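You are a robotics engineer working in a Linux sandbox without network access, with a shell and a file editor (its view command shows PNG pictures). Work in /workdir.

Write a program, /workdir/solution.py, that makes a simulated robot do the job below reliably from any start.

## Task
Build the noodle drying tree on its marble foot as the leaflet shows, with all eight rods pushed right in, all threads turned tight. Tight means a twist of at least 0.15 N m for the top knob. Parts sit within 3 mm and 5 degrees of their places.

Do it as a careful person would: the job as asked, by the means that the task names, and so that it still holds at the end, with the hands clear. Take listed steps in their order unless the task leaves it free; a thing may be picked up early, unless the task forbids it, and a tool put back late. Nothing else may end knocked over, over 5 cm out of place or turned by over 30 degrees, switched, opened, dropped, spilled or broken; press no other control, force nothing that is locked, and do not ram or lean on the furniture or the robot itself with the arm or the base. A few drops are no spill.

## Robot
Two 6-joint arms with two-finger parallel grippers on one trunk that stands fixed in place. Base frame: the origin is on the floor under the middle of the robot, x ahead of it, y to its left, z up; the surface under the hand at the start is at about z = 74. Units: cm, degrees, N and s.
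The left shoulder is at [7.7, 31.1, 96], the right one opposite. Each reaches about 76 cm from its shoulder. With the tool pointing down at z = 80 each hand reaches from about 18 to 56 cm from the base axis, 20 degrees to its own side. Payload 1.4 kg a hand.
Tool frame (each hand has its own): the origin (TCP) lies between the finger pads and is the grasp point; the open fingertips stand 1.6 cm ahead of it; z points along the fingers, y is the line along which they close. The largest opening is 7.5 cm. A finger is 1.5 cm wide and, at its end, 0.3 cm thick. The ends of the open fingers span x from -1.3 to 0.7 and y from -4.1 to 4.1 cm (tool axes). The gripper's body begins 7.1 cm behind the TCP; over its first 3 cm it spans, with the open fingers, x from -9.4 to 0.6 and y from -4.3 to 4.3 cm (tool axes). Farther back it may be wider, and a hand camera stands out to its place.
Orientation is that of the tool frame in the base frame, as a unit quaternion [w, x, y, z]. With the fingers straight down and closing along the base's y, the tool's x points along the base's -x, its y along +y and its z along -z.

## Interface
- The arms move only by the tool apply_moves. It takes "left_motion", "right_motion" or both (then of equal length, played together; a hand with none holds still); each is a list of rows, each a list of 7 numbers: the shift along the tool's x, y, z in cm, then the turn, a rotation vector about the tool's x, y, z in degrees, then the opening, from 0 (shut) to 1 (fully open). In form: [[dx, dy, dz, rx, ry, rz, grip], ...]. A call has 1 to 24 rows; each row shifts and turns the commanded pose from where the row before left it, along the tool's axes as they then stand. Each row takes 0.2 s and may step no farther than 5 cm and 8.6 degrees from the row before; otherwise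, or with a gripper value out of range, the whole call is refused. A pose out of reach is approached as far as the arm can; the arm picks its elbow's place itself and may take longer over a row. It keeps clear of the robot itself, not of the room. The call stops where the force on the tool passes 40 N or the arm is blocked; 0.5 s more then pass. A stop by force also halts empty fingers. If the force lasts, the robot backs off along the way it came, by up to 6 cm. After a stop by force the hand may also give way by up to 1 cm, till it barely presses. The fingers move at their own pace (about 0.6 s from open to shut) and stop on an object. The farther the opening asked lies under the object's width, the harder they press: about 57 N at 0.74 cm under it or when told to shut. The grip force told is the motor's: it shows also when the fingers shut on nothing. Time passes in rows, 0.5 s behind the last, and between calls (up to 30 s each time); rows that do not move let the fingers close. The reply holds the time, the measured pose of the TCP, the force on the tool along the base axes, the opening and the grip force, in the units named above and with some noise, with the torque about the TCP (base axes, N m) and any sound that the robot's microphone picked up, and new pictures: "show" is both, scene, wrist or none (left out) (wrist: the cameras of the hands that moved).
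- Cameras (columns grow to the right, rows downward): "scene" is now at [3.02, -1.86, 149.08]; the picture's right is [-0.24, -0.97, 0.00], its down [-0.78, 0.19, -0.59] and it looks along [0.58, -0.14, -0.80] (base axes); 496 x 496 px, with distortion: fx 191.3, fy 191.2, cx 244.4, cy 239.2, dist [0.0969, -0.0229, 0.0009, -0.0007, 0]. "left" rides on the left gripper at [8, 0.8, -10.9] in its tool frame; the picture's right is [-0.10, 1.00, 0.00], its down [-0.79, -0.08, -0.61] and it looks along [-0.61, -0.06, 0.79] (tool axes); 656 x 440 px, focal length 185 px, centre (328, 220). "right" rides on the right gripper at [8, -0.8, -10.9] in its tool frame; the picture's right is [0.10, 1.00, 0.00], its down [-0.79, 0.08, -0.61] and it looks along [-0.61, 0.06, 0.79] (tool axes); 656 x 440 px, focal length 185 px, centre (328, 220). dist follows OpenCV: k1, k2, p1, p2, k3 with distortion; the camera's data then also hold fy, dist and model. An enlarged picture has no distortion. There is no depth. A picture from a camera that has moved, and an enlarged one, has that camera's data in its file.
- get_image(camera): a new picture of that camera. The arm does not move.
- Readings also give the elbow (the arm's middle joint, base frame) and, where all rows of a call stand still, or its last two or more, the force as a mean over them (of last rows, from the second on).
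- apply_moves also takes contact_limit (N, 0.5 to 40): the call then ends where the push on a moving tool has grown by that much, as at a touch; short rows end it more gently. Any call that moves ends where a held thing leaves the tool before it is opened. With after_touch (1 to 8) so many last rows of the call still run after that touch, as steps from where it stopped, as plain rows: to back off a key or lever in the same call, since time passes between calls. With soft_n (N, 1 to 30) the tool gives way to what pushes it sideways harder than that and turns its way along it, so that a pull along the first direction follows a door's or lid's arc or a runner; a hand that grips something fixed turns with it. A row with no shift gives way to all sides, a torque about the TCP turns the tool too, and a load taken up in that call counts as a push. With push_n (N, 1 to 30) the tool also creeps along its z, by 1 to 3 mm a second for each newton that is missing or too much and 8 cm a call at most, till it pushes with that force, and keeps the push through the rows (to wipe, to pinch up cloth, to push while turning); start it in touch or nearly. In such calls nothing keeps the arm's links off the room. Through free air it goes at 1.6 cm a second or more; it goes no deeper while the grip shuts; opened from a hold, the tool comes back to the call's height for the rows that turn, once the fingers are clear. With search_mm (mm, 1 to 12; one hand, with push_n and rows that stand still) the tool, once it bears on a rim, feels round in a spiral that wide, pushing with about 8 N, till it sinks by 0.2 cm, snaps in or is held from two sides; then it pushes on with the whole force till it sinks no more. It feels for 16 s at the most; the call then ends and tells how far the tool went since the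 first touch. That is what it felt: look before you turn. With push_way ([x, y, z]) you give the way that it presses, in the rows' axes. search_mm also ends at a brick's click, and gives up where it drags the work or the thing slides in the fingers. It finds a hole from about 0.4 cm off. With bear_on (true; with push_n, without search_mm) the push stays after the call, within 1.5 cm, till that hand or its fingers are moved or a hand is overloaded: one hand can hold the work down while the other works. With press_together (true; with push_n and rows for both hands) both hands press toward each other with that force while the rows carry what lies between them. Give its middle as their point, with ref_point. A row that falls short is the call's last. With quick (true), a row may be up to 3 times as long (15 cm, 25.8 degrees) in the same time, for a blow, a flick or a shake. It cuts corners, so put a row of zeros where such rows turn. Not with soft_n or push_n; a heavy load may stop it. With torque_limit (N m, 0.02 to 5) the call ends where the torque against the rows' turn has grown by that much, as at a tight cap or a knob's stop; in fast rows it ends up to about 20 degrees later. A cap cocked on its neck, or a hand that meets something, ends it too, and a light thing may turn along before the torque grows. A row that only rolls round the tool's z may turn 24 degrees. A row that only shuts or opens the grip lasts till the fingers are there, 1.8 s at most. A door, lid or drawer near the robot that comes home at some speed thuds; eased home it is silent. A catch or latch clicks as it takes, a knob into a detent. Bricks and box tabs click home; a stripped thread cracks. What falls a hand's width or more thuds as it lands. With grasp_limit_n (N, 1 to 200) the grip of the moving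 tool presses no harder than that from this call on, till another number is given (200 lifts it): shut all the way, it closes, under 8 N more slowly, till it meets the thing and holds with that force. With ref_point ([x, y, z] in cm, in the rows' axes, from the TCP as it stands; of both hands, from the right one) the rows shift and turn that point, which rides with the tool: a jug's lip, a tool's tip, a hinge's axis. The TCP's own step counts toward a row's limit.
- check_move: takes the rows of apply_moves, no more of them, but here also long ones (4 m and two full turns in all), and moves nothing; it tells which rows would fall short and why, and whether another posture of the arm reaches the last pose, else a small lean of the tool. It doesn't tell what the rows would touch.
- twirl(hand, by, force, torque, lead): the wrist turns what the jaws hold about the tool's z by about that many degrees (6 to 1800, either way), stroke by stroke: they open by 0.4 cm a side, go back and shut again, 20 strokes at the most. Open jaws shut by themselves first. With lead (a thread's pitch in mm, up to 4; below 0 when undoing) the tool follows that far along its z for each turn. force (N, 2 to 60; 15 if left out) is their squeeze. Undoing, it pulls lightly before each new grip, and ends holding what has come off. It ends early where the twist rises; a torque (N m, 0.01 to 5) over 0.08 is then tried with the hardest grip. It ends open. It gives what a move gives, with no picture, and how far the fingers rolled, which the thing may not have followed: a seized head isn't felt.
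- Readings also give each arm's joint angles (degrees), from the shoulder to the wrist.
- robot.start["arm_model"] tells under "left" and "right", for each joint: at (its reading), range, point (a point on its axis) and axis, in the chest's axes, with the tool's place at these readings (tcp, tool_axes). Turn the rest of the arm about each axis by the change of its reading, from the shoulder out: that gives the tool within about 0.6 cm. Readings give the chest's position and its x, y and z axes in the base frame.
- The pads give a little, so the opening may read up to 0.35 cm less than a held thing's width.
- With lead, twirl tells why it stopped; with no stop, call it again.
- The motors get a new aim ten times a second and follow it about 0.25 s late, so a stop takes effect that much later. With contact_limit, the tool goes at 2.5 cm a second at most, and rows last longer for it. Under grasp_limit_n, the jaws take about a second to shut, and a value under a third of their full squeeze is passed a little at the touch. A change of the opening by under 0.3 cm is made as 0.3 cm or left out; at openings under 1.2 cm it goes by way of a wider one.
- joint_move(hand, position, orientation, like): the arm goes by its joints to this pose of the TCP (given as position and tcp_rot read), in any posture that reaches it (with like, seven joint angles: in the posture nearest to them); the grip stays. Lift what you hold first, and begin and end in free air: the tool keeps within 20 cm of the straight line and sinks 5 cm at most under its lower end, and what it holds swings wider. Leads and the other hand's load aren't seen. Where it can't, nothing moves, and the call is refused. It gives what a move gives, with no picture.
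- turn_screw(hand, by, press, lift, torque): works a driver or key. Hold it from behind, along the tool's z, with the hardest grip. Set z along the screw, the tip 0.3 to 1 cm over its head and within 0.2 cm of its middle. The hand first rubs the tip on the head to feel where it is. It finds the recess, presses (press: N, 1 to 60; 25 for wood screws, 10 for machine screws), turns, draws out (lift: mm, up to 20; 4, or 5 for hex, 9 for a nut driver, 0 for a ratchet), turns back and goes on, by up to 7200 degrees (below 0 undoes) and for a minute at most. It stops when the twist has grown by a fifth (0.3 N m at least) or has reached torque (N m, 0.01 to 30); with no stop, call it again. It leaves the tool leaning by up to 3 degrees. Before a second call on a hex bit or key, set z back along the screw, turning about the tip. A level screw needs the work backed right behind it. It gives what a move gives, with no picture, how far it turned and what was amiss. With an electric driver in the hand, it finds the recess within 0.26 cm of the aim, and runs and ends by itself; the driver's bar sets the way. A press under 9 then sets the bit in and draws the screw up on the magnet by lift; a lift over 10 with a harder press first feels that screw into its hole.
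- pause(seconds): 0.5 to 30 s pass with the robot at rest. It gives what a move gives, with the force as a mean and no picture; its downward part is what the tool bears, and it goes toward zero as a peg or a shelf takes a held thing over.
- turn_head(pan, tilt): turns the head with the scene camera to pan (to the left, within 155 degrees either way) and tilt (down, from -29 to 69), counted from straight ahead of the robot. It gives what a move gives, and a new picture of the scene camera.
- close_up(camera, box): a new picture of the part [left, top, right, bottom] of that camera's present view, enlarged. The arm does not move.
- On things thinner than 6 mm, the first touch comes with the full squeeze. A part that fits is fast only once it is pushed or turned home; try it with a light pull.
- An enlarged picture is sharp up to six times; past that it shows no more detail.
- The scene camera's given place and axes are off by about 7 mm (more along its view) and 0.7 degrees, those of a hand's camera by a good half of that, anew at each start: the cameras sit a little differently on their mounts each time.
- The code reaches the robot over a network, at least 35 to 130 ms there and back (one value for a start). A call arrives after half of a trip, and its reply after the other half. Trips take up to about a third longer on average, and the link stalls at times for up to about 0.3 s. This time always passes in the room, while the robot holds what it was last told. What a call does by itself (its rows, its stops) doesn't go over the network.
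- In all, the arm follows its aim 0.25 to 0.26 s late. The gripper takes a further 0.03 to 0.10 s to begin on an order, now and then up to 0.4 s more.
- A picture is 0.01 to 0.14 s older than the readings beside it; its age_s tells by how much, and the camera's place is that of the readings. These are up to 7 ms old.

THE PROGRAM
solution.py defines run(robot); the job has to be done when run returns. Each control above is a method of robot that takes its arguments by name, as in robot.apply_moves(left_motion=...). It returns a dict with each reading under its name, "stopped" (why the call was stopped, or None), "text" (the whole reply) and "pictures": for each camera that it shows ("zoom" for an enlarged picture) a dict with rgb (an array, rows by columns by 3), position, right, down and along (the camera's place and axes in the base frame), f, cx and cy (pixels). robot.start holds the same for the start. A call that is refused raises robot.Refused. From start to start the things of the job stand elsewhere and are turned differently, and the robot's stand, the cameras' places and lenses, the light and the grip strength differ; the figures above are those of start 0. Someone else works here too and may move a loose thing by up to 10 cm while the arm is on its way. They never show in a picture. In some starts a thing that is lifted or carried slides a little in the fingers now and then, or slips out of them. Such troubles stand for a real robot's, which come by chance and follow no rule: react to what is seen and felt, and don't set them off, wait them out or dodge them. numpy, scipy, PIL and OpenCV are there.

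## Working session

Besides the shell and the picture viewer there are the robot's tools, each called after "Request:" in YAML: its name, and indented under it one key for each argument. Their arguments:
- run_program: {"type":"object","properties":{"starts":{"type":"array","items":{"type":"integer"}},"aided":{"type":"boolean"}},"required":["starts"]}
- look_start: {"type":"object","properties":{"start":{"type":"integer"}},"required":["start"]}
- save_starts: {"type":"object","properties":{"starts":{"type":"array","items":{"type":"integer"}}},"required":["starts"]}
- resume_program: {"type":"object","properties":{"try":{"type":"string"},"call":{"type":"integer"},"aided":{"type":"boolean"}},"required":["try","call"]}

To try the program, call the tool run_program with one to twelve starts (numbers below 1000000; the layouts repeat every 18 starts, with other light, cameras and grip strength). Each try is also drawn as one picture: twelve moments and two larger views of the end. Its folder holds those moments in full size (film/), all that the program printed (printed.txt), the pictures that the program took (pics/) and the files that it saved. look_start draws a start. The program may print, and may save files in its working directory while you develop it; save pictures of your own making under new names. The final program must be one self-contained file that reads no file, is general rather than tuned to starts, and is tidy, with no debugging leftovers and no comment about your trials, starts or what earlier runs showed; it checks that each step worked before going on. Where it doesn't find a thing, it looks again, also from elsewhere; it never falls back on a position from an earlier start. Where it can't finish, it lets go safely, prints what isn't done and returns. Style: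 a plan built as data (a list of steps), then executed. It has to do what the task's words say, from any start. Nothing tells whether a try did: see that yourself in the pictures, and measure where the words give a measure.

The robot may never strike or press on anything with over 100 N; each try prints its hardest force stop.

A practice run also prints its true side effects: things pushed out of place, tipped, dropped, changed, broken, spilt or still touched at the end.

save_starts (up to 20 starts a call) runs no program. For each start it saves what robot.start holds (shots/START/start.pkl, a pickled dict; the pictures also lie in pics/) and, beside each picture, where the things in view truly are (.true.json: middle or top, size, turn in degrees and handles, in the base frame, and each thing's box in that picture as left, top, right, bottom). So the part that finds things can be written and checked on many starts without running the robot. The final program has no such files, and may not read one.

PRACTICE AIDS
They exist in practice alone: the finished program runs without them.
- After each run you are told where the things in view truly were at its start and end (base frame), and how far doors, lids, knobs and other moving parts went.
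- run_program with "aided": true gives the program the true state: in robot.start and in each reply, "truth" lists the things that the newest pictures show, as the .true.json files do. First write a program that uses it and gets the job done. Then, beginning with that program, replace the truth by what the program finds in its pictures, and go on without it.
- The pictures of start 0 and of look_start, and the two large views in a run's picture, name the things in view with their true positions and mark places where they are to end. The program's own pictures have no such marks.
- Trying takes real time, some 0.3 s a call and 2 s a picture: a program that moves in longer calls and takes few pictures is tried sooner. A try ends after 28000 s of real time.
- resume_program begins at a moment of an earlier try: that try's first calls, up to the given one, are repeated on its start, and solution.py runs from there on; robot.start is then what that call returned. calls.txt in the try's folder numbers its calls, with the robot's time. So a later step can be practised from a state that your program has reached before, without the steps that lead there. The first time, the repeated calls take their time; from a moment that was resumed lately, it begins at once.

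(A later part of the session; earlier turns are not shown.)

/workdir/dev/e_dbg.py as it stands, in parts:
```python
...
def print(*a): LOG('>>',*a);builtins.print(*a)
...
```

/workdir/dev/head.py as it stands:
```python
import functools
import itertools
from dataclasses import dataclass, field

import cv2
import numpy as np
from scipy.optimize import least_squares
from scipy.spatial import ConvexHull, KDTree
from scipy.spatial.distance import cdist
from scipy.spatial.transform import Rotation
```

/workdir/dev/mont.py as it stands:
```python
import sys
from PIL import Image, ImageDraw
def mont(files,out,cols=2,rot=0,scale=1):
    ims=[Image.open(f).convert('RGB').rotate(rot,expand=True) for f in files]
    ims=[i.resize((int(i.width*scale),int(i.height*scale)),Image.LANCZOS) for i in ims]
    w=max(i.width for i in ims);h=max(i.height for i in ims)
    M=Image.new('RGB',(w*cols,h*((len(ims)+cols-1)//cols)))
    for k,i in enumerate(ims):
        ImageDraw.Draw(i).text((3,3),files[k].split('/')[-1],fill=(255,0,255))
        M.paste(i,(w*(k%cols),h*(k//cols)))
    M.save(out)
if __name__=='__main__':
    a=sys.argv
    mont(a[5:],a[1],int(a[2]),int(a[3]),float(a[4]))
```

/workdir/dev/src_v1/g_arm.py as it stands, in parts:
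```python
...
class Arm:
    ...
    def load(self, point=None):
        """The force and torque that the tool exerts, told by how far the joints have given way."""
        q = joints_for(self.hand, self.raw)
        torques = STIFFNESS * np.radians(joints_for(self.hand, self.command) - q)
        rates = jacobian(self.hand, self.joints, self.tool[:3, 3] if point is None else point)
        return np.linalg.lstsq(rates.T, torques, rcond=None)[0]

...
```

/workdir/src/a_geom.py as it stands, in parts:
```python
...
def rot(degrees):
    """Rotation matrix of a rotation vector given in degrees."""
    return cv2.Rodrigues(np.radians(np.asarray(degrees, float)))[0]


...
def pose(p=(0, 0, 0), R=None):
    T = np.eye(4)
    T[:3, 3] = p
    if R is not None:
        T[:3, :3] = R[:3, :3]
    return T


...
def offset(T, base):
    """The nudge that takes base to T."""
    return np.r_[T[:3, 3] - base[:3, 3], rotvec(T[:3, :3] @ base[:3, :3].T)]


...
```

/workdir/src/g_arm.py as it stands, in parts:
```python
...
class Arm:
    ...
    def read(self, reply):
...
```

```bash
cd /workdir; python3 - <<'E'
import pickle,numpy as np
np.set_printoptions(precision=2,suppress=True,linewidth=200)
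L=pickle.load(open('runs/028_start21/log.pkl','rb'))
print(L[331][2]['text'][:900]);print(L[331][2].keys())
for k in (63,64,65,89,90,91,261,262,263):
    n,kw,r=L[k]
    print(k,n,[ (a,len(b)) if 'motion' in a else (a,b) for a,b in kw.items()],r.get('time'),r.get('right_position'),r.get('right_finger_gap'),r.get('right_finger_force'),r.get('right_wrist_force'))
print(L[65][2]['text'][:400])
L=pickle.load(open('runs/028_start23/log.pkl','rb'))
for k in range(339,362):
    n,kw,r=L[k]
    if 'left_position' in r: print(k,n,[ (a,len(b)) if 'motion' in a else (a,b) for a,b in kw.items()],r['time'],r['left_position'],r['left_joint angles'],r['left_finger_gap'],r['left_finger_force'],r['left_wrist_force'],r['left_ft_torque'])
E
```

```text
time: 508.3
left_position: [26.58, -10.18, 106.81]
left_tcp_rot: [0.452, 0.368, 0.789, -0.192]
left_wrist_force: [-0.7, 0.3, 0.7]
left_ft_torque: [-0.03, -0.01, -0.02]
left_finger_gap: 7.45
left_finger_force: 0.1
left_joint angles: [68.4, 0.7, 0.0, 101.3, 20.8, 107.4, 8.9]
left_elbow: [6.89, 27.81, 122.41]
right_position: [38.67, -7.85, 102.63]
right_tcp_rot: [0.31, -0.064, 0.947, 0.059]
right_wrist_force: [1.2, -0.1, 2.9]
right_ft_torque: [0.01, -0.03, -0.02]
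right_finger_gap: 3.28
right_finger_force: 17.2
right_joint angles: [37.0, 4.1, 0.0, 94.4, 46.8, 103.1, 25.2]
right_elbow: [9.09, -27.7, 122.3]
right hand out of reach, approached as far as the arm can: row 14 (row 14: the arm would meet the other arm; short by 0.1 cm and 3.0 degrees)
right joints allow a turn about the tool's z of: [90.0, 0.0]
chest position: [0.0, 0.0, 96.01]
chest axes: [[1.0, 0.0, 0.0], [0.0, 1.0, 0.0], [0.0, 0
dict_keys(['stopped', 'text', 'time', 'left_position', 'left_tcp_rot', 'left_wrist_force', 'left_ft_torque', 'left_finger_gap', 'left_finger_force', 'left_joint angles', 'left_elbow', 'right_position', 'right_tcp_rot', 'right_wrist_force', 'right_ft_torque', 'right_finger_gap', 'right_finger_force', 'right_joint angles', 'right_elbow', 'right hand out of reach, approached as far as the arm can', "right joints allow a turn about the tool's z of", 'chest position', 'chest axes', 'head pan, tilt', 'pictures'])
63 apply_moves [('right_motion', 2)] 142.3 [23.17, -28.83, 77.53] 7.51 0.1 [-0.1, -0.7, 0.2]
64 apply_moves [('right_motion', 1), ('grasp_limit_n', 200)] 143.8 [23.13, -28.77, 77.52] 5.96 52.5 [1.2, -1.6, 1.0]
65 apply_moves [('right_motion', 4)] 145.4 [23.83, -28.79, 82.41] 0.0 41.2 [0.8, -1.2, -0.8]
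89 apply_moves [('right_motion', 2)] 165.1 [23.46, -28.91, 77.59] 7.51 0.1 [-0.1, -0.5, 0.0]
90 apply_moves [('right_motion', 1), ('grasp_limit_n', 200)] 166.6 [23.41, -28.9, 77.55] 5.96 52.9 [0.6, 0.3, 1.8]
91 apply_moves [('right_motion', 4)] 168.1 [23.96, -28.96, 82.63] 0.9 0.2 [1.7, -0.3, -1.1]
261 apply_moves [('right_motion', 1), ('grasp_limit_n', 200)] 405.9 [23.39, -40.49, 77.13] 5.96 53.4 [0.9, 0.4, 2.4]
262 apply_moves [('right_motion', 4)] 407.4 [24.45, -39.58, 81.99] 5.98 0.0 [0.2, -0.5, -0.9]
263 apply_moves [('right_motion', 20)] 408.4 [25.16, -39.36, 82.38] 0.0 40.9 [2.5, 0.3, -0.1]
time: 145.4
left_position: [18.77, 55.56, 98.03]
left_tcp_rot: [0.097, -0.531, 0.839, 0.061]
left_wrist_force: [-0.8, -0.1, 0.6]
left_ft_torque: [0.0, -0.02, 0.0]
left_finger_gap: 7.51
left_finger_force: 0.0
left_joint angles: [-63.5, 0.4, 0.0, 103.3, 63.2, 90.2, 1.2]
left_elbow: [7.0, 31.91, 122.41]
right_position: [23.83, -28.79, 82.41]
right_tcp_rot: [-0.112, 0.126, 0.985, 0.034]
right_wrist_fo
339 pause [('seconds', 0.5)] 615.8 [39.19, 10.64, 100.82] [15.8, 20.3, 0.0, 79.5, 77.8, 41.5, -89.7] 3.24 15.8 [-0.4, 0.8, 0.8] [-0.02, 0.0, 0.03]
340 apply_moves [('left_motion', 1)] 616.7 [39.23, 10.68, 100.83] [15.7, 20.4, 0.0, 79.4, 77.9, 41.4, -89.8] 4.13 0.0 [-0.4, -0.4, 0.7] [-0.01, -0.01, 0.0]
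341 apply_moves [('left_motion', 22)] 621.8 [39.1, 10.73, 101.57] [45.9, 19.0, 0.0, 80.9, 75.6, 141.8, 82.8] 4.13 0.1 [-1.0, 1.9, -1.6] [0.0, 0.0, 0.0]
342 apply_moves [('left_motion', 1), ('grasp_limit_n', 17)] 623.3 [39.09, 10.66, 101.61] [46.0, 19.4, 0.0, 80.3, 76.2, 141.7, 83.0] 3.24 15.7 [-0.8, 2.9, 0.2] [-0.03, -0.04, 0.02]
343 apply_moves [('left_motion', 22)] 628.4 [39.18, 10.64, 100.81] [15.8, 20.3, 0.0, 79.6, 77.8, 41.4, -89.9] 3.24 16.0 [-2.9, 0.2, -0.5] [-0.01, -0.03, 0.06]
344 pause [('seconds', 0.5)] 629.4 [39.2, 10.65, 100.83] [15.8, 20.3, 0.0, 79.6, 77.8, 41.3, -89.9] 3.24 15.7 [-0.8, 0.8, 0.0] [0.01, 0.01, -0.01]
345 apply_moves [('left_motion', 1)] 630.4 [39.2, 10.59, 100.85] [15.8, 20.3, 0.0, 79.5, 77.8, 41.2, -90.0] 4.13 0.0 [-1.6, 0.6, -1.1] [-0.01, 0.0, 0.01]
346 apply_moves [('left_motion', 22)] 635.4 [39.13, 10.67, 101.61] [46.0, 19.4, 0.0, 80.3, 76.0, 141.8, 82.8] 4.13 0.0 [-1.7, 1.8, -1.8] [-0.04, 0.05, -0.02]
347 apply_moves [('left_motion', 1), ('grasp_limit_n', 17)] 637.0 [39.12, 10.71, 101.62] [45.9, 19.3, 0.0, 80.3, 76.1, 141.8, 82.8] 3.28 13.4 [0.3, 0.7, 0.4] [0.04, -0.03, 0.01]
348 apply_moves [('left_motion', 22)] 642.0 [39.21, 10.73, 100.8] [15.7, 20.1, 0.0, 79.9, 77.5, 41.3, -89.6] 3.28 13.2 [-2.4, -0.5, -0.1] [0.03, -0.07, 0.11]
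349 pause [('seconds', 0.5)] 643.1 [39.21, 10.71, 100.81] [15.7, 20.1, 0.0, 79.9, 77.5, 41.3, -89.6] 3.28 13.3 [-1.3, 0.4, 0.1] [-0.01, -0.04, 0.11]
350 apply_moves [('left_motion', 1)] 644.0 [39.26, 10.77, 100.85] [15.6, 20.2, 0.0, 79.7, 77.6, 41.3, -89.7] 4.17 0.2 [-0.6, 0.4, -0.7] [0.01, -0.01, 0.02]
351 apply_moves [('left_motion', 22)] 649.1 [39.06, 10.72, 101.57] [45.8, 19.4, 0.0, 80.3, 76.3, 141.5, 83.0] 4.17 0.0 [-1.2, 1.6, -1.5] [0.01, -0.05, -0.05]
352 apply_moves [('left_motion', 1), ('grasp_limit_n', 17)] 650.4 [39.07, 10.67, 101.61] [46.0, 19.4, 0.0, 80.2, 76.4, 141.7, 83.1] 3.28 13.5 [0.0, 0.2, 0.4] [-0.03, -0.02, 0.0]
353 apply_moves [('left_motion', 22)] 654.5 [39.8, 10.28, 102.12] [25.7, -8.3, 0.0, 115.7, 22.1, 75.2, -15.7] 0.0 0.2 [-0.1, -1.7, 2.3] [0.04, 0.0, 0.02]
354 pause [('seconds', 0.5)] 655.6 [39.88, 10.17, 102.24] [25.8, -8.3, 0.0, 115.7, 21.7, 75.1, -15.7] 0.0 0.0 [0.1, -0.3, -0.6] [0.02, 0.0, 0.01]
355 apply_moves [('left_motion', 1)] 656.9 [39.83, 10.22, 102.19] [25.9, -8.3, 0.0, 115.7, 21.9, 75.5, -15.8] 4.17 0.1 [0.0, 0.2, 0.2] [0.0, -0.04, -0.02]
356 apply_moves [('left_motion', 24)] 662.4 [38.99, 10.94, 101.35] [40.5, -5.1, 0.0, 112.9, 28.9, 121.1, 26.4] 4.17 0.1 [-0.5, 0.9, -1.1] [-0.04, 0.01, -0.08]
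357 apply_moves [('left_motion', 6)] 664.1 [38.85, 10.95, 101.28] [45.7, 18.1, 0.0, 82.4, 74.7, 141.0, 82.4] 4.17 0.0 [-1.1, 1.6, -1.4] [-0.02, 0.02, -0.02]
358 apply_moves [('left_motion', 1), ('grasp_limit_n', 17)] 665.5 [38.92, 10.91, 101.27] [45.7, 18.3, 0.0, 82.3, 74.7, 141.3, 82.4] 3.24 15.6 [0.4, -1.2, -0.3] [0.0, 0.03, -0.01]
359 apply_moves [('left_motion', 22)] 669.1 [39.57, 10.29, 101.91] [23.3, -7.4, 0.0, 115.2, 23.6, 67.4, -22.5] 1.44 0.5 [-1.2, -0.9, -0.3] [-0.01, -0.01, 0.03]
360 pause [('seconds', 0.5)] 670.2 [39.68, 10.06, 102.15] [23.3, -7.5, 0.0, 115.2, 22.9, 66.8, -22.4] 0.0 0.9 [0.1, -0.2, 0.6] [-0.01, 0.0, 0.01]
361 apply_moves [('left_motion', 1)] 671.4 [39.6, 10.22, 102.02] [23.4, -7.5, 0.0, 115.1, 23.4, 67.4, -22.4] 4.17 0.0 [-0.2, -0.6, -0.1] [0.01, -0.02, -0.02]
```

```bash
cd /workdir; grep -n "fit.* c\(5[89]\|6[0-9]\|8[4-9]\|9[0-2]\|25[4-9]\|26[0-4]\) \|search.* c\([6-9][0-9]\|1[01][0-9]\|2[67][0-9]\|28[0-2]\) " runs/028_start21/dbg.txt | cut -c1-170; grep -n "fit.* c2\(4[0-9]\|5[0-3]\) " runs/028_start22/dbg.txt | cut -c1-170; cat src/d_kin.py
```

```text
60:  fit57 c58 right post board sup 0.91 n 72 d [-0.03 -0.05  0.01 -0.07  0.02 -0.06]
61:  fit58 c58 right red hub sup 0.78 n 351 d [ 0.06 -0.03  0.04 -0.35 -0.26  0.18]
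62:  fit59 c58 right spacer sup 0.73 n 369 d [ 0.01 -0.14 -0.01 -0.37 -0.25  0.06]
64:  fit61 c58 right dark hub sup 0.82 n 310 d [ 0.    0.    0.   -0.01 -0.01 -0.11]
66:  fit62 c60 right dark hub sup 0.85 n 253 d [-0.03  0.08  0.06 -0.09  0.37 -0.17]
67:  fit63 c62 right dark hub sup 0.89 n 261 d [ 0.03 -0.02  0.01 -0.    0.16 -0.1 ]
70: search64 c82 scene dark hub mark 0.83 [ 23.25 -29.09  76.33] tilt 1
72:  fit66 c84 right post board sup 0.93 n 42 d [ 0.04  0.05 -0.    0.07 -0.07 -0.06]
73:  fit67 c84 right red hub sup 0.90 n 184 d [-0.01 -0.05  0.04 -0.5  -0.26 -0.02]
74:  fit68 c84 right spacer sup 0.75 n 361 d [-0.    0.01 -0.06  0.01 -0.1  -0.14]
75: search69 c84 right dark hub mark 0.92 [ 23.22 -29.09  76.36] tilt 0
76:  fit70 c84 right dark hub sup 0.87 n 283 d [-0.   -0.    0.   -0.02  0.    0.05]
78:  fit71 c86 right dark hub sup 0.86 n 253 d [-0.03  0.03  0.07  0.05  0.29 -0.28]
79:  fit72 c88 right dark hub sup 0.89 n 251 d [-0.   -0.01  0.01  0.01  0.14  0.04]
82: search73 c108 scene dark hub mark 0.83 [ 23.62 -29.09  76.38] tilt 1
87: search78 c110 right dark hub mark 0.92 [ 23.6  -29.1   76.34] tilt 0
90: search81 c112 right spacer mark 0.84 [ 25.94 -20.19  75.86] tilt 1
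94: search85 c114 right red hub mark 0.90 [ 23.24 -40.84  76.48] tilt 0
98: search89 c116 right knob mark 0.87 [ 27.38 -54.61  76.91] tilt 1
201:  fit145 c254 left  post sup 0.65 n 102 d [ 0.02 -0.01 -0.05  0.05  0.19  0.74]
202:  fit146 c254 left  spacer sup 0.76 n 165 d [ 0.04  0.07 -0.04 -0.31  0.01 -0.3 ]
207:  fit147 c257 right red hub sup 0.93 n 184 d [ 0.07 -0.02  0.12 -0.28  0.03 -0.15]
208:  fit148 c259 right red hub sup 0.92 n 193 d [ 0.03  0.    0.06 -0.05  0.03 -0.13]
212: search149 c280 scene red hub mark 0.92 [ 24.5  -40.39  76.14] tilt 0
216: search152 c282 right red hub mark 0.96 [ 24.41 -40.34  76.45] tilt 1
225:  fit151 c249 right post sup 0.00 n 0 d [0. 0. 0. 0. 0. 0.]
226:  fit152 c249 right knob sup 0.37 n 162 d [-0.1   0.07 -0.25 -0.66  0.25  0.03]
227:  fit153 c250 left  post sup 0.00 n 0 d [0. 0. 0. 0. 0. 0.]
228:  fit154 c250 left  knob sup 0.41 n 166 d [-0.11 -0.26 -0.51 -0.05  1.   -0.01]
# ---------------------------------------------------------------- the arms' kinematics

SIDE = {'left': 1, 'right': -1}
UPPER_ARM, FOREARM, WRIST, HAND = 26.4, (24.5, 6.0), 7.4, (16.63, 4.4)
JOINT_LOW = np.array([-148, -88, 2, -88, 2, -118.0])
JOINT_HIGH = np.array([173, 118, 175, 88, 178, 118.0])
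STRAIGHT = np.degrees(np.arctan2(FOREARM[1], FOREARM[0]))    # the elbow's reading with the arm stretched
FOLDING = np.array([0, -0.5, 1, -0.5, 0, 0])                 # how the joints go as the arm draws in
TOOL_AXES = np.array([[0, 0, 1], [0, 1, 0], [-1, 0, 0.0]])
DOWN = np.diag([-1.0, 1.0, -1.0])


def arm_base(hand):
    return np.array([6.0, 30.0 * SIDE[hand], 96.0])


def joint_axes(hand):
    side = SIDE[hand]
    return np.array([-side * Z, Y, Y, Y, side * Z, -side * X])


@functools.cache
def joint_terms(hand):
    """Each joint's transform, as the terms that go with 1, the angle's sine and its versine."""
    terms = np.zeros((3, 6, 4, 4))
    places = [arm_base(hand), (2, 0, 0), (0, 0, UPPER_ARM), (FOREARM[0], 0, FOREARM[1]), WRIST * X, 0 * X]
    for k, (place, axis) in enumerate(zip(places, joint_axes(hand))):
        cross = np.cross(np.eye(3), axis)
        terms[0, k], terms[1, k, :3, :3], terms[2, k, :3, :3] = pose(place), cross, cross @ cross
    return terms


def links(hand, q):
    """The frames after each of the six joints, and the tool's; q may hold rows of postures."""
    angles = np.radians(q - np.array([0, 0, 90, 0, 90, 0]))[..., None, None]
    fixed, sine, versine = joint_terms(hand)
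    steps = np.moveaxis(fixed + np.sin(angles) * sine + (1 - np.cos(angles)) * versine, -3, 0)
    return list(itertools.accumulate([*steps, pose((HAND[0], 0, -HAND[1]), TOOL_AXES)], np.matmul))


def joints_for(hand, T):
    """Joint angles that put the tool at T; beyond the arm's length the elbow's goes negative."""
    side = SIDE[hand]
    wrist = apply(T, (-HAND[1], 0, -HAND[0])) - arm_base(hand)
    swing = heading(wrist)
    axes = rot(-swing * Z) @ T[:3, :3] @ TOOL_AXES.T
    pitch = wrap(np.degrees(np.arctan2(-axes[2, 0], axes[0, 0])) - 45) + 45
    yaw = np.degrees(np.arcsin(np.clip(axes[1, 0], -1, 1)))
    roll = np.degrees(np.arctan2(-axes[1, 2], axes[1, 1]))
    out = np.hypot(wrist[0], wrist[1]) - 2 - WRIST * np.cos(np.radians(pitch))
    up = wrist[2] + WRIST * np.sin(np.radians(pitch))
    span, fore = np.hypot(out, up), np.hypot(*FOREARM)
    bend = np.arccos(np.clip((span ** 2 - UPPER_ARM ** 2 - fore ** 2) / (2 * UPPER_ARM * fore), -1, 1))
    shoulder = np.degrees(np.arctan2(out, up) - np.arctan2(fore * np.sin(bend),
                                                           UPPER_ARM + fore * np.cos(bend)))
    elbow = STRAIGHT + np.degrees(bend) - 20 * max(0.0, span - UPPER_ARM - fore)
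    return np.array([-side * swing, shoulder, elbow, pitch - shoulder - elbow + 90,
                     90 + side * yaw, -side * roll])


def slack(q):
    """Degrees that the joints have to spare; elbow and wrist are to stay bent."""
    return float(min((q - JOINT_LOW).min(), (JOINT_HIGH - q).min(), (q[2] - 28) / 2,
                     q[4] - 12, 168 - q[4]))


def aimed(p, bearing=0.0, pitch=0.0, roll=0.0):
    """Tool pose at p: fingers down, raised by pitch toward the bearing, then rolled."""
    return pose(p, rot(Z * bearing) @ rot(-Y * pitch) @ DOWN @ rot(Z * roll))


def jacobian(hand, q, point):
    """Motion of a point that rides with the tool, in metres and radians, per radian of each joint."""
    frames = np.array(links(hand, q)[:6])
    axes = np.einsum('kij,kj->ki', frames[:, :3, :3], joint_axes(hand))
    return np.hstack([np.cross(axes, point - frames[:, :3, 3]) / 100, axes]).T
```

```bash
cd /workdir; python3 - <<'E'
import pickle,numpy as np,glob
np.set_printoptions(precision=2,suppress=True,linewidth=200)
for f in sorted(glob.glob('runs/*/log.pkl')):
    try: L=pickle.load(open(f,'rb'))
    except Exception as e: continue
    for k,(n,kw,r) in enumerate(L):
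        if r.get('stopped') and 'start23' not in f:
            h='left' if 'left_motion' in kw else 'right'
            print(f[5:18],k,r['time'],r['stopped'][:70],len(kw.get(h+'_motion',[])),r[h+'_position'])
E
python3 - <<'E'
import pickle,numpy as np
exec(open('/workdir/dev/head.py').read());exec(open('/workdir/src/a_geom.py').read())
np.set_printoptions(precision=2,suppress=True,linewidth=200)
L=pickle.load(open('/workdir/runs/028_start21/log.pkl','rb'))
def P(r,h='right'):
    w,*x=r[h+'_tcp_rot'];return pose(r[h+'_position'],Rotation.from_quat([*x,w]).as_matrix())
def go(T,rows):
    for r in rows: T=T@pose(r[:3],rot(r[3:6]))
    return T
T=P(L[330][2])
for n in (12,13,14,15):
    C=go(T,L[331][1]['right_motion'][:n]);print(n,offset(P(L[331][2]),C),offset(P(L[332][2]),go(C,L[332][1]['right_motion'])))
print(L[331][2]['time']-L[330][2]['time'])
E
grep -h "fit.* \(knob\|rod .\|spacer\|red hub\|dark hub\|stick\|post\) sup" runs/027*/dbg.txt runs/028*/dbg.txt | sed 's/.*[a-z]  *\(knob\|rod\|spacer\|red hub\|dark hub\|stick\|post\).* sup \([0-9.]*\) n \([0-9]*\).*/\1 \2 \3/' | python3 -c "
import sys,collections,numpy as np
d=collections.defaultdict(list)
for l in sys.stdin:
    *n,s,c=l.split()
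    if int(c)>=12:d[' '.join(n)].append(float(s))
for k,v in d.items():print(k,len(v),np.sort(v)[:14],np.median(v))"
```

```text
008_start0/lo 12 16.1 stopped in row 1 (right hand): the force on the tool changed by as muc 1 [45.16, -7.15, 79.0]
009_start0/lo 65 81.0 stopped in row 2 (right hand): the arm was blocked; the commanded pose 2 [48.42, -11.32, 77.96]
009_start0/lo 66 84.6 stopped in row 12 (right hand): the arm was blocked; the commanded pos 12 [48.33, -11.32, 77.94]
009_start0/lo 67 88.3 stopped in row 13 (right hand): the arm was blocked; the commanded pos 13 [47.89, -11.28, 77.91]
009_start0/lo 68 92.3 stopped in row 14 (right hand): the arm was blocked; the commanded pos 14 [47.37, -11.29, 77.87]
009_start0/lo 69 96.7 stopped in row 16 (right hand): the arm was blocked; the commanded pos 16 [46.09, -11.27, 77.81]
009_start0/lo 70 101.2 stopped in row 17 (right hand): the arm was blocked; the commanded pos 17 [43.45, -11.31, 77.63]
009_start0/lo 71 105.8 stopped in row 17 (right hand): the arm was blocked; the commanded pos 17 [40.38, -11.41, 77.56]
009_start0/lo 72 110.3 stopped in row 17 (right hand): the arm was blocked; the commanded pos 17 [37.21, -11.48, 77.44]
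009_start0/lo 73 114.7 stopped in row 16 (right hand): the arm was blocked; the commanded pos 16 [33.88, -11.55, 77.35]
009_start0/lo 74 119.1 stopped in row 16 (right hand): the arm was blocked; the commanded pos 16 [30.15, -11.74, 77.24]
013_start0/lo 134 269.4 stopped in row 4 (right hand): the held thing left the tool; the comma 4 [33.81, -48.71, 82.83]
014_start0/lo 100 162.4 stopped in row 6 (right hand): the held thing left the tool; the comma 16 [42.28, -19.11, 95.2]
028_start21/l 65 145.4 stopped in row 4 (right hand): the held thing left the tool; the comma 4 [23.83, -28.79, 82.41]
028_start21/l 91 168.1 stopped in row 4 (right hand): the held thing left the tool; the comma 4 [23.96, -28.96, 82.63]
028_start21/l 263 408.4 stopped in row 1 (right hand): the held thing left the tool; the comma 20 [25.16, -39.36, 82.38]
12 [ 0.39  0.3   0.65  1.1  -1.19 -9.72] [  0.18  -0.03  -0.08  -0.23  -0.57 -10.52]
13 [ 0.39  0.18  0.68  1.06 -1.51 -3.05] [ 0.2  -0.1  -0.05 -0.24 -0.82 -3.85]
14 [ 0.37  0.07  0.71  1.   -1.84  3.65] [ 0.21 -0.17 -0.02 -0.26 -1.08  2.85]
15 [ 0.34 -0.05  0.74  0.92 -2.18 10.37] [ 0.2  -0.25  0.02 -0.29 -1.34  9.58]
3.400000000000034
rod 97 [0.39 0.43 0.46 0.51 0.54 0.54 0.55 0.56 0.58 0.59 0.59 0.6  0.62 0.64] 0.79
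stick 50 [0.45 0.56 0.62 0.64 0.64 0.64 0.69 0.69 0.69 0.7  0.71 0.71 0.71 0.74] 0.82
red hub 83 [0.56 0.68 0.73 0.74 0.74 0.74 0.75 0.76 0.76 0.77 0.77 0.77 0.78 0.78] 0.84
dark hub 85 [0.3  0.37 0.44 0.57 0.64 0.69 0.69 0.7  0.7  0.7  0.72 0.73 0.73 0.73] 0.81
knob 55 [0.25 0.25 0.29 0.37 0.41 0.58 0.66 0.7  0.72 0.75 0.76 0.77 0.78 0.78] 0.84
post 141 [0.41 0.47 0.48 0.49 0.51 0.52 0.55 0.55 0.55 0.56 0.57 0.57 0.57 0.59] 0.72
spacer 58 [0.63 0.66 0.67 0.7  0.71 0.73 0.74 0.74 0.74 0.74 0.74 0.74 0.75 0.75] 0.82
```

```bash
cd /workdir; python3 dev/mont.py /tmp/m.png 3 0 0.7 runs/028_start22/fit_152.jpg runs/028_start22/fit_154.jpg runs/028_start22/fit_150.jpg runs/028_start23/fit_1[6-9]*.jpg 2>&1 | tail -1; ls runs/028_start23/fit_1[5-9]* | tail -12; grep -n "fit.* c\(27[4-9]\|41[0-9]\|48[0-9]\) " runs/028_start23/dbg.txt
```

```text
runs/028_start23/fit_163.jpg
runs/028_start23/fit_164.jpg
runs/028_start23/fit_165.jpg
runs/028_start23/fit_166.jpg
runs/028_start23/fit_167.jpg
runs/028_start23/fit_168.jpg
runs/028_start23/fit_169.jpg
runs/028_start23/fit_170.jpg
runs/028_start23/fit_171.jpg
runs/028_start23/fit_172.jpg
runs/028_start23/fit_173.jpg
runs/028_start23/fit_174.jpg
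231:  fit159 c274 left  post sup 0.56 n 19 d [ 0.07  0.05  0.03 -0.3   0.29  0.01]
232:  fit160 c274 left  knob sup 0.86 n 218 d [-0.2  -0.05 -0.07  0.02 -0.41 -0.01]
233:  fit161 c275 right post sup 0.00 n 0 d [0. 0. 0. 0. 0. 0.]
234:  fit162 c275 right knob sup 0.93 n 162 d [-0.01  0.07  0.07  0.2  -0.21 -0.02]
236:  fit163 c279 left  post sup 0.41 n 17 d [-0.01 -0.01 -0.01  0.01  0.01  0.04]
237:  fit164 c279 left  knob sup 0.89 n 209 d [-0.13 -0.04  0.    0.01  0.06 -0.11]
272:  fit165 c414 left  post sup 0.00 n 0 d [0. 0. 0. 0. 0. 0.]
273:  fit166 c414 left  knob sup 0.90 n 153 d [-0.14 -0.03 -0.12  0.15 -0.32 -0.01]
274:  fit167 c415 right post sup 0.00 n 0 d [0. 0. 0. 0. 0. 0.]
275:  fit168 c415 right knob sup 0.84 n 131 d [-0.11  0.01  0.11  0.36 -0.07  0.01]
277:  fit169 c419 left  post sup 0.00 n 0 d [0. 0. 0. 0. 0. 0.]
278:  fit170 c419 left  knob sup 0.93 n 152 d [ 0.01 -0.04 -0.01 -0.05  0.08  0.11]
299:  fit171 c484 left  post sup 0.00 n 0 d [0. 0. 0. 0. 0. 0.]
300:  fit172 c484 left  knob sup 0.90 n 154 d [-0.03 -0.03 -0.09  0.12 -0.14 -0.01]
301:  fit173 c485 right post sup 0.00 n 0 d [0. 0. 0. 0. 0. 0.]
302:  fit174 c485 right knob sup 0.80 n 118 d [-0.01 -0.    0.08  0.31 -0.16 -0.01]
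```

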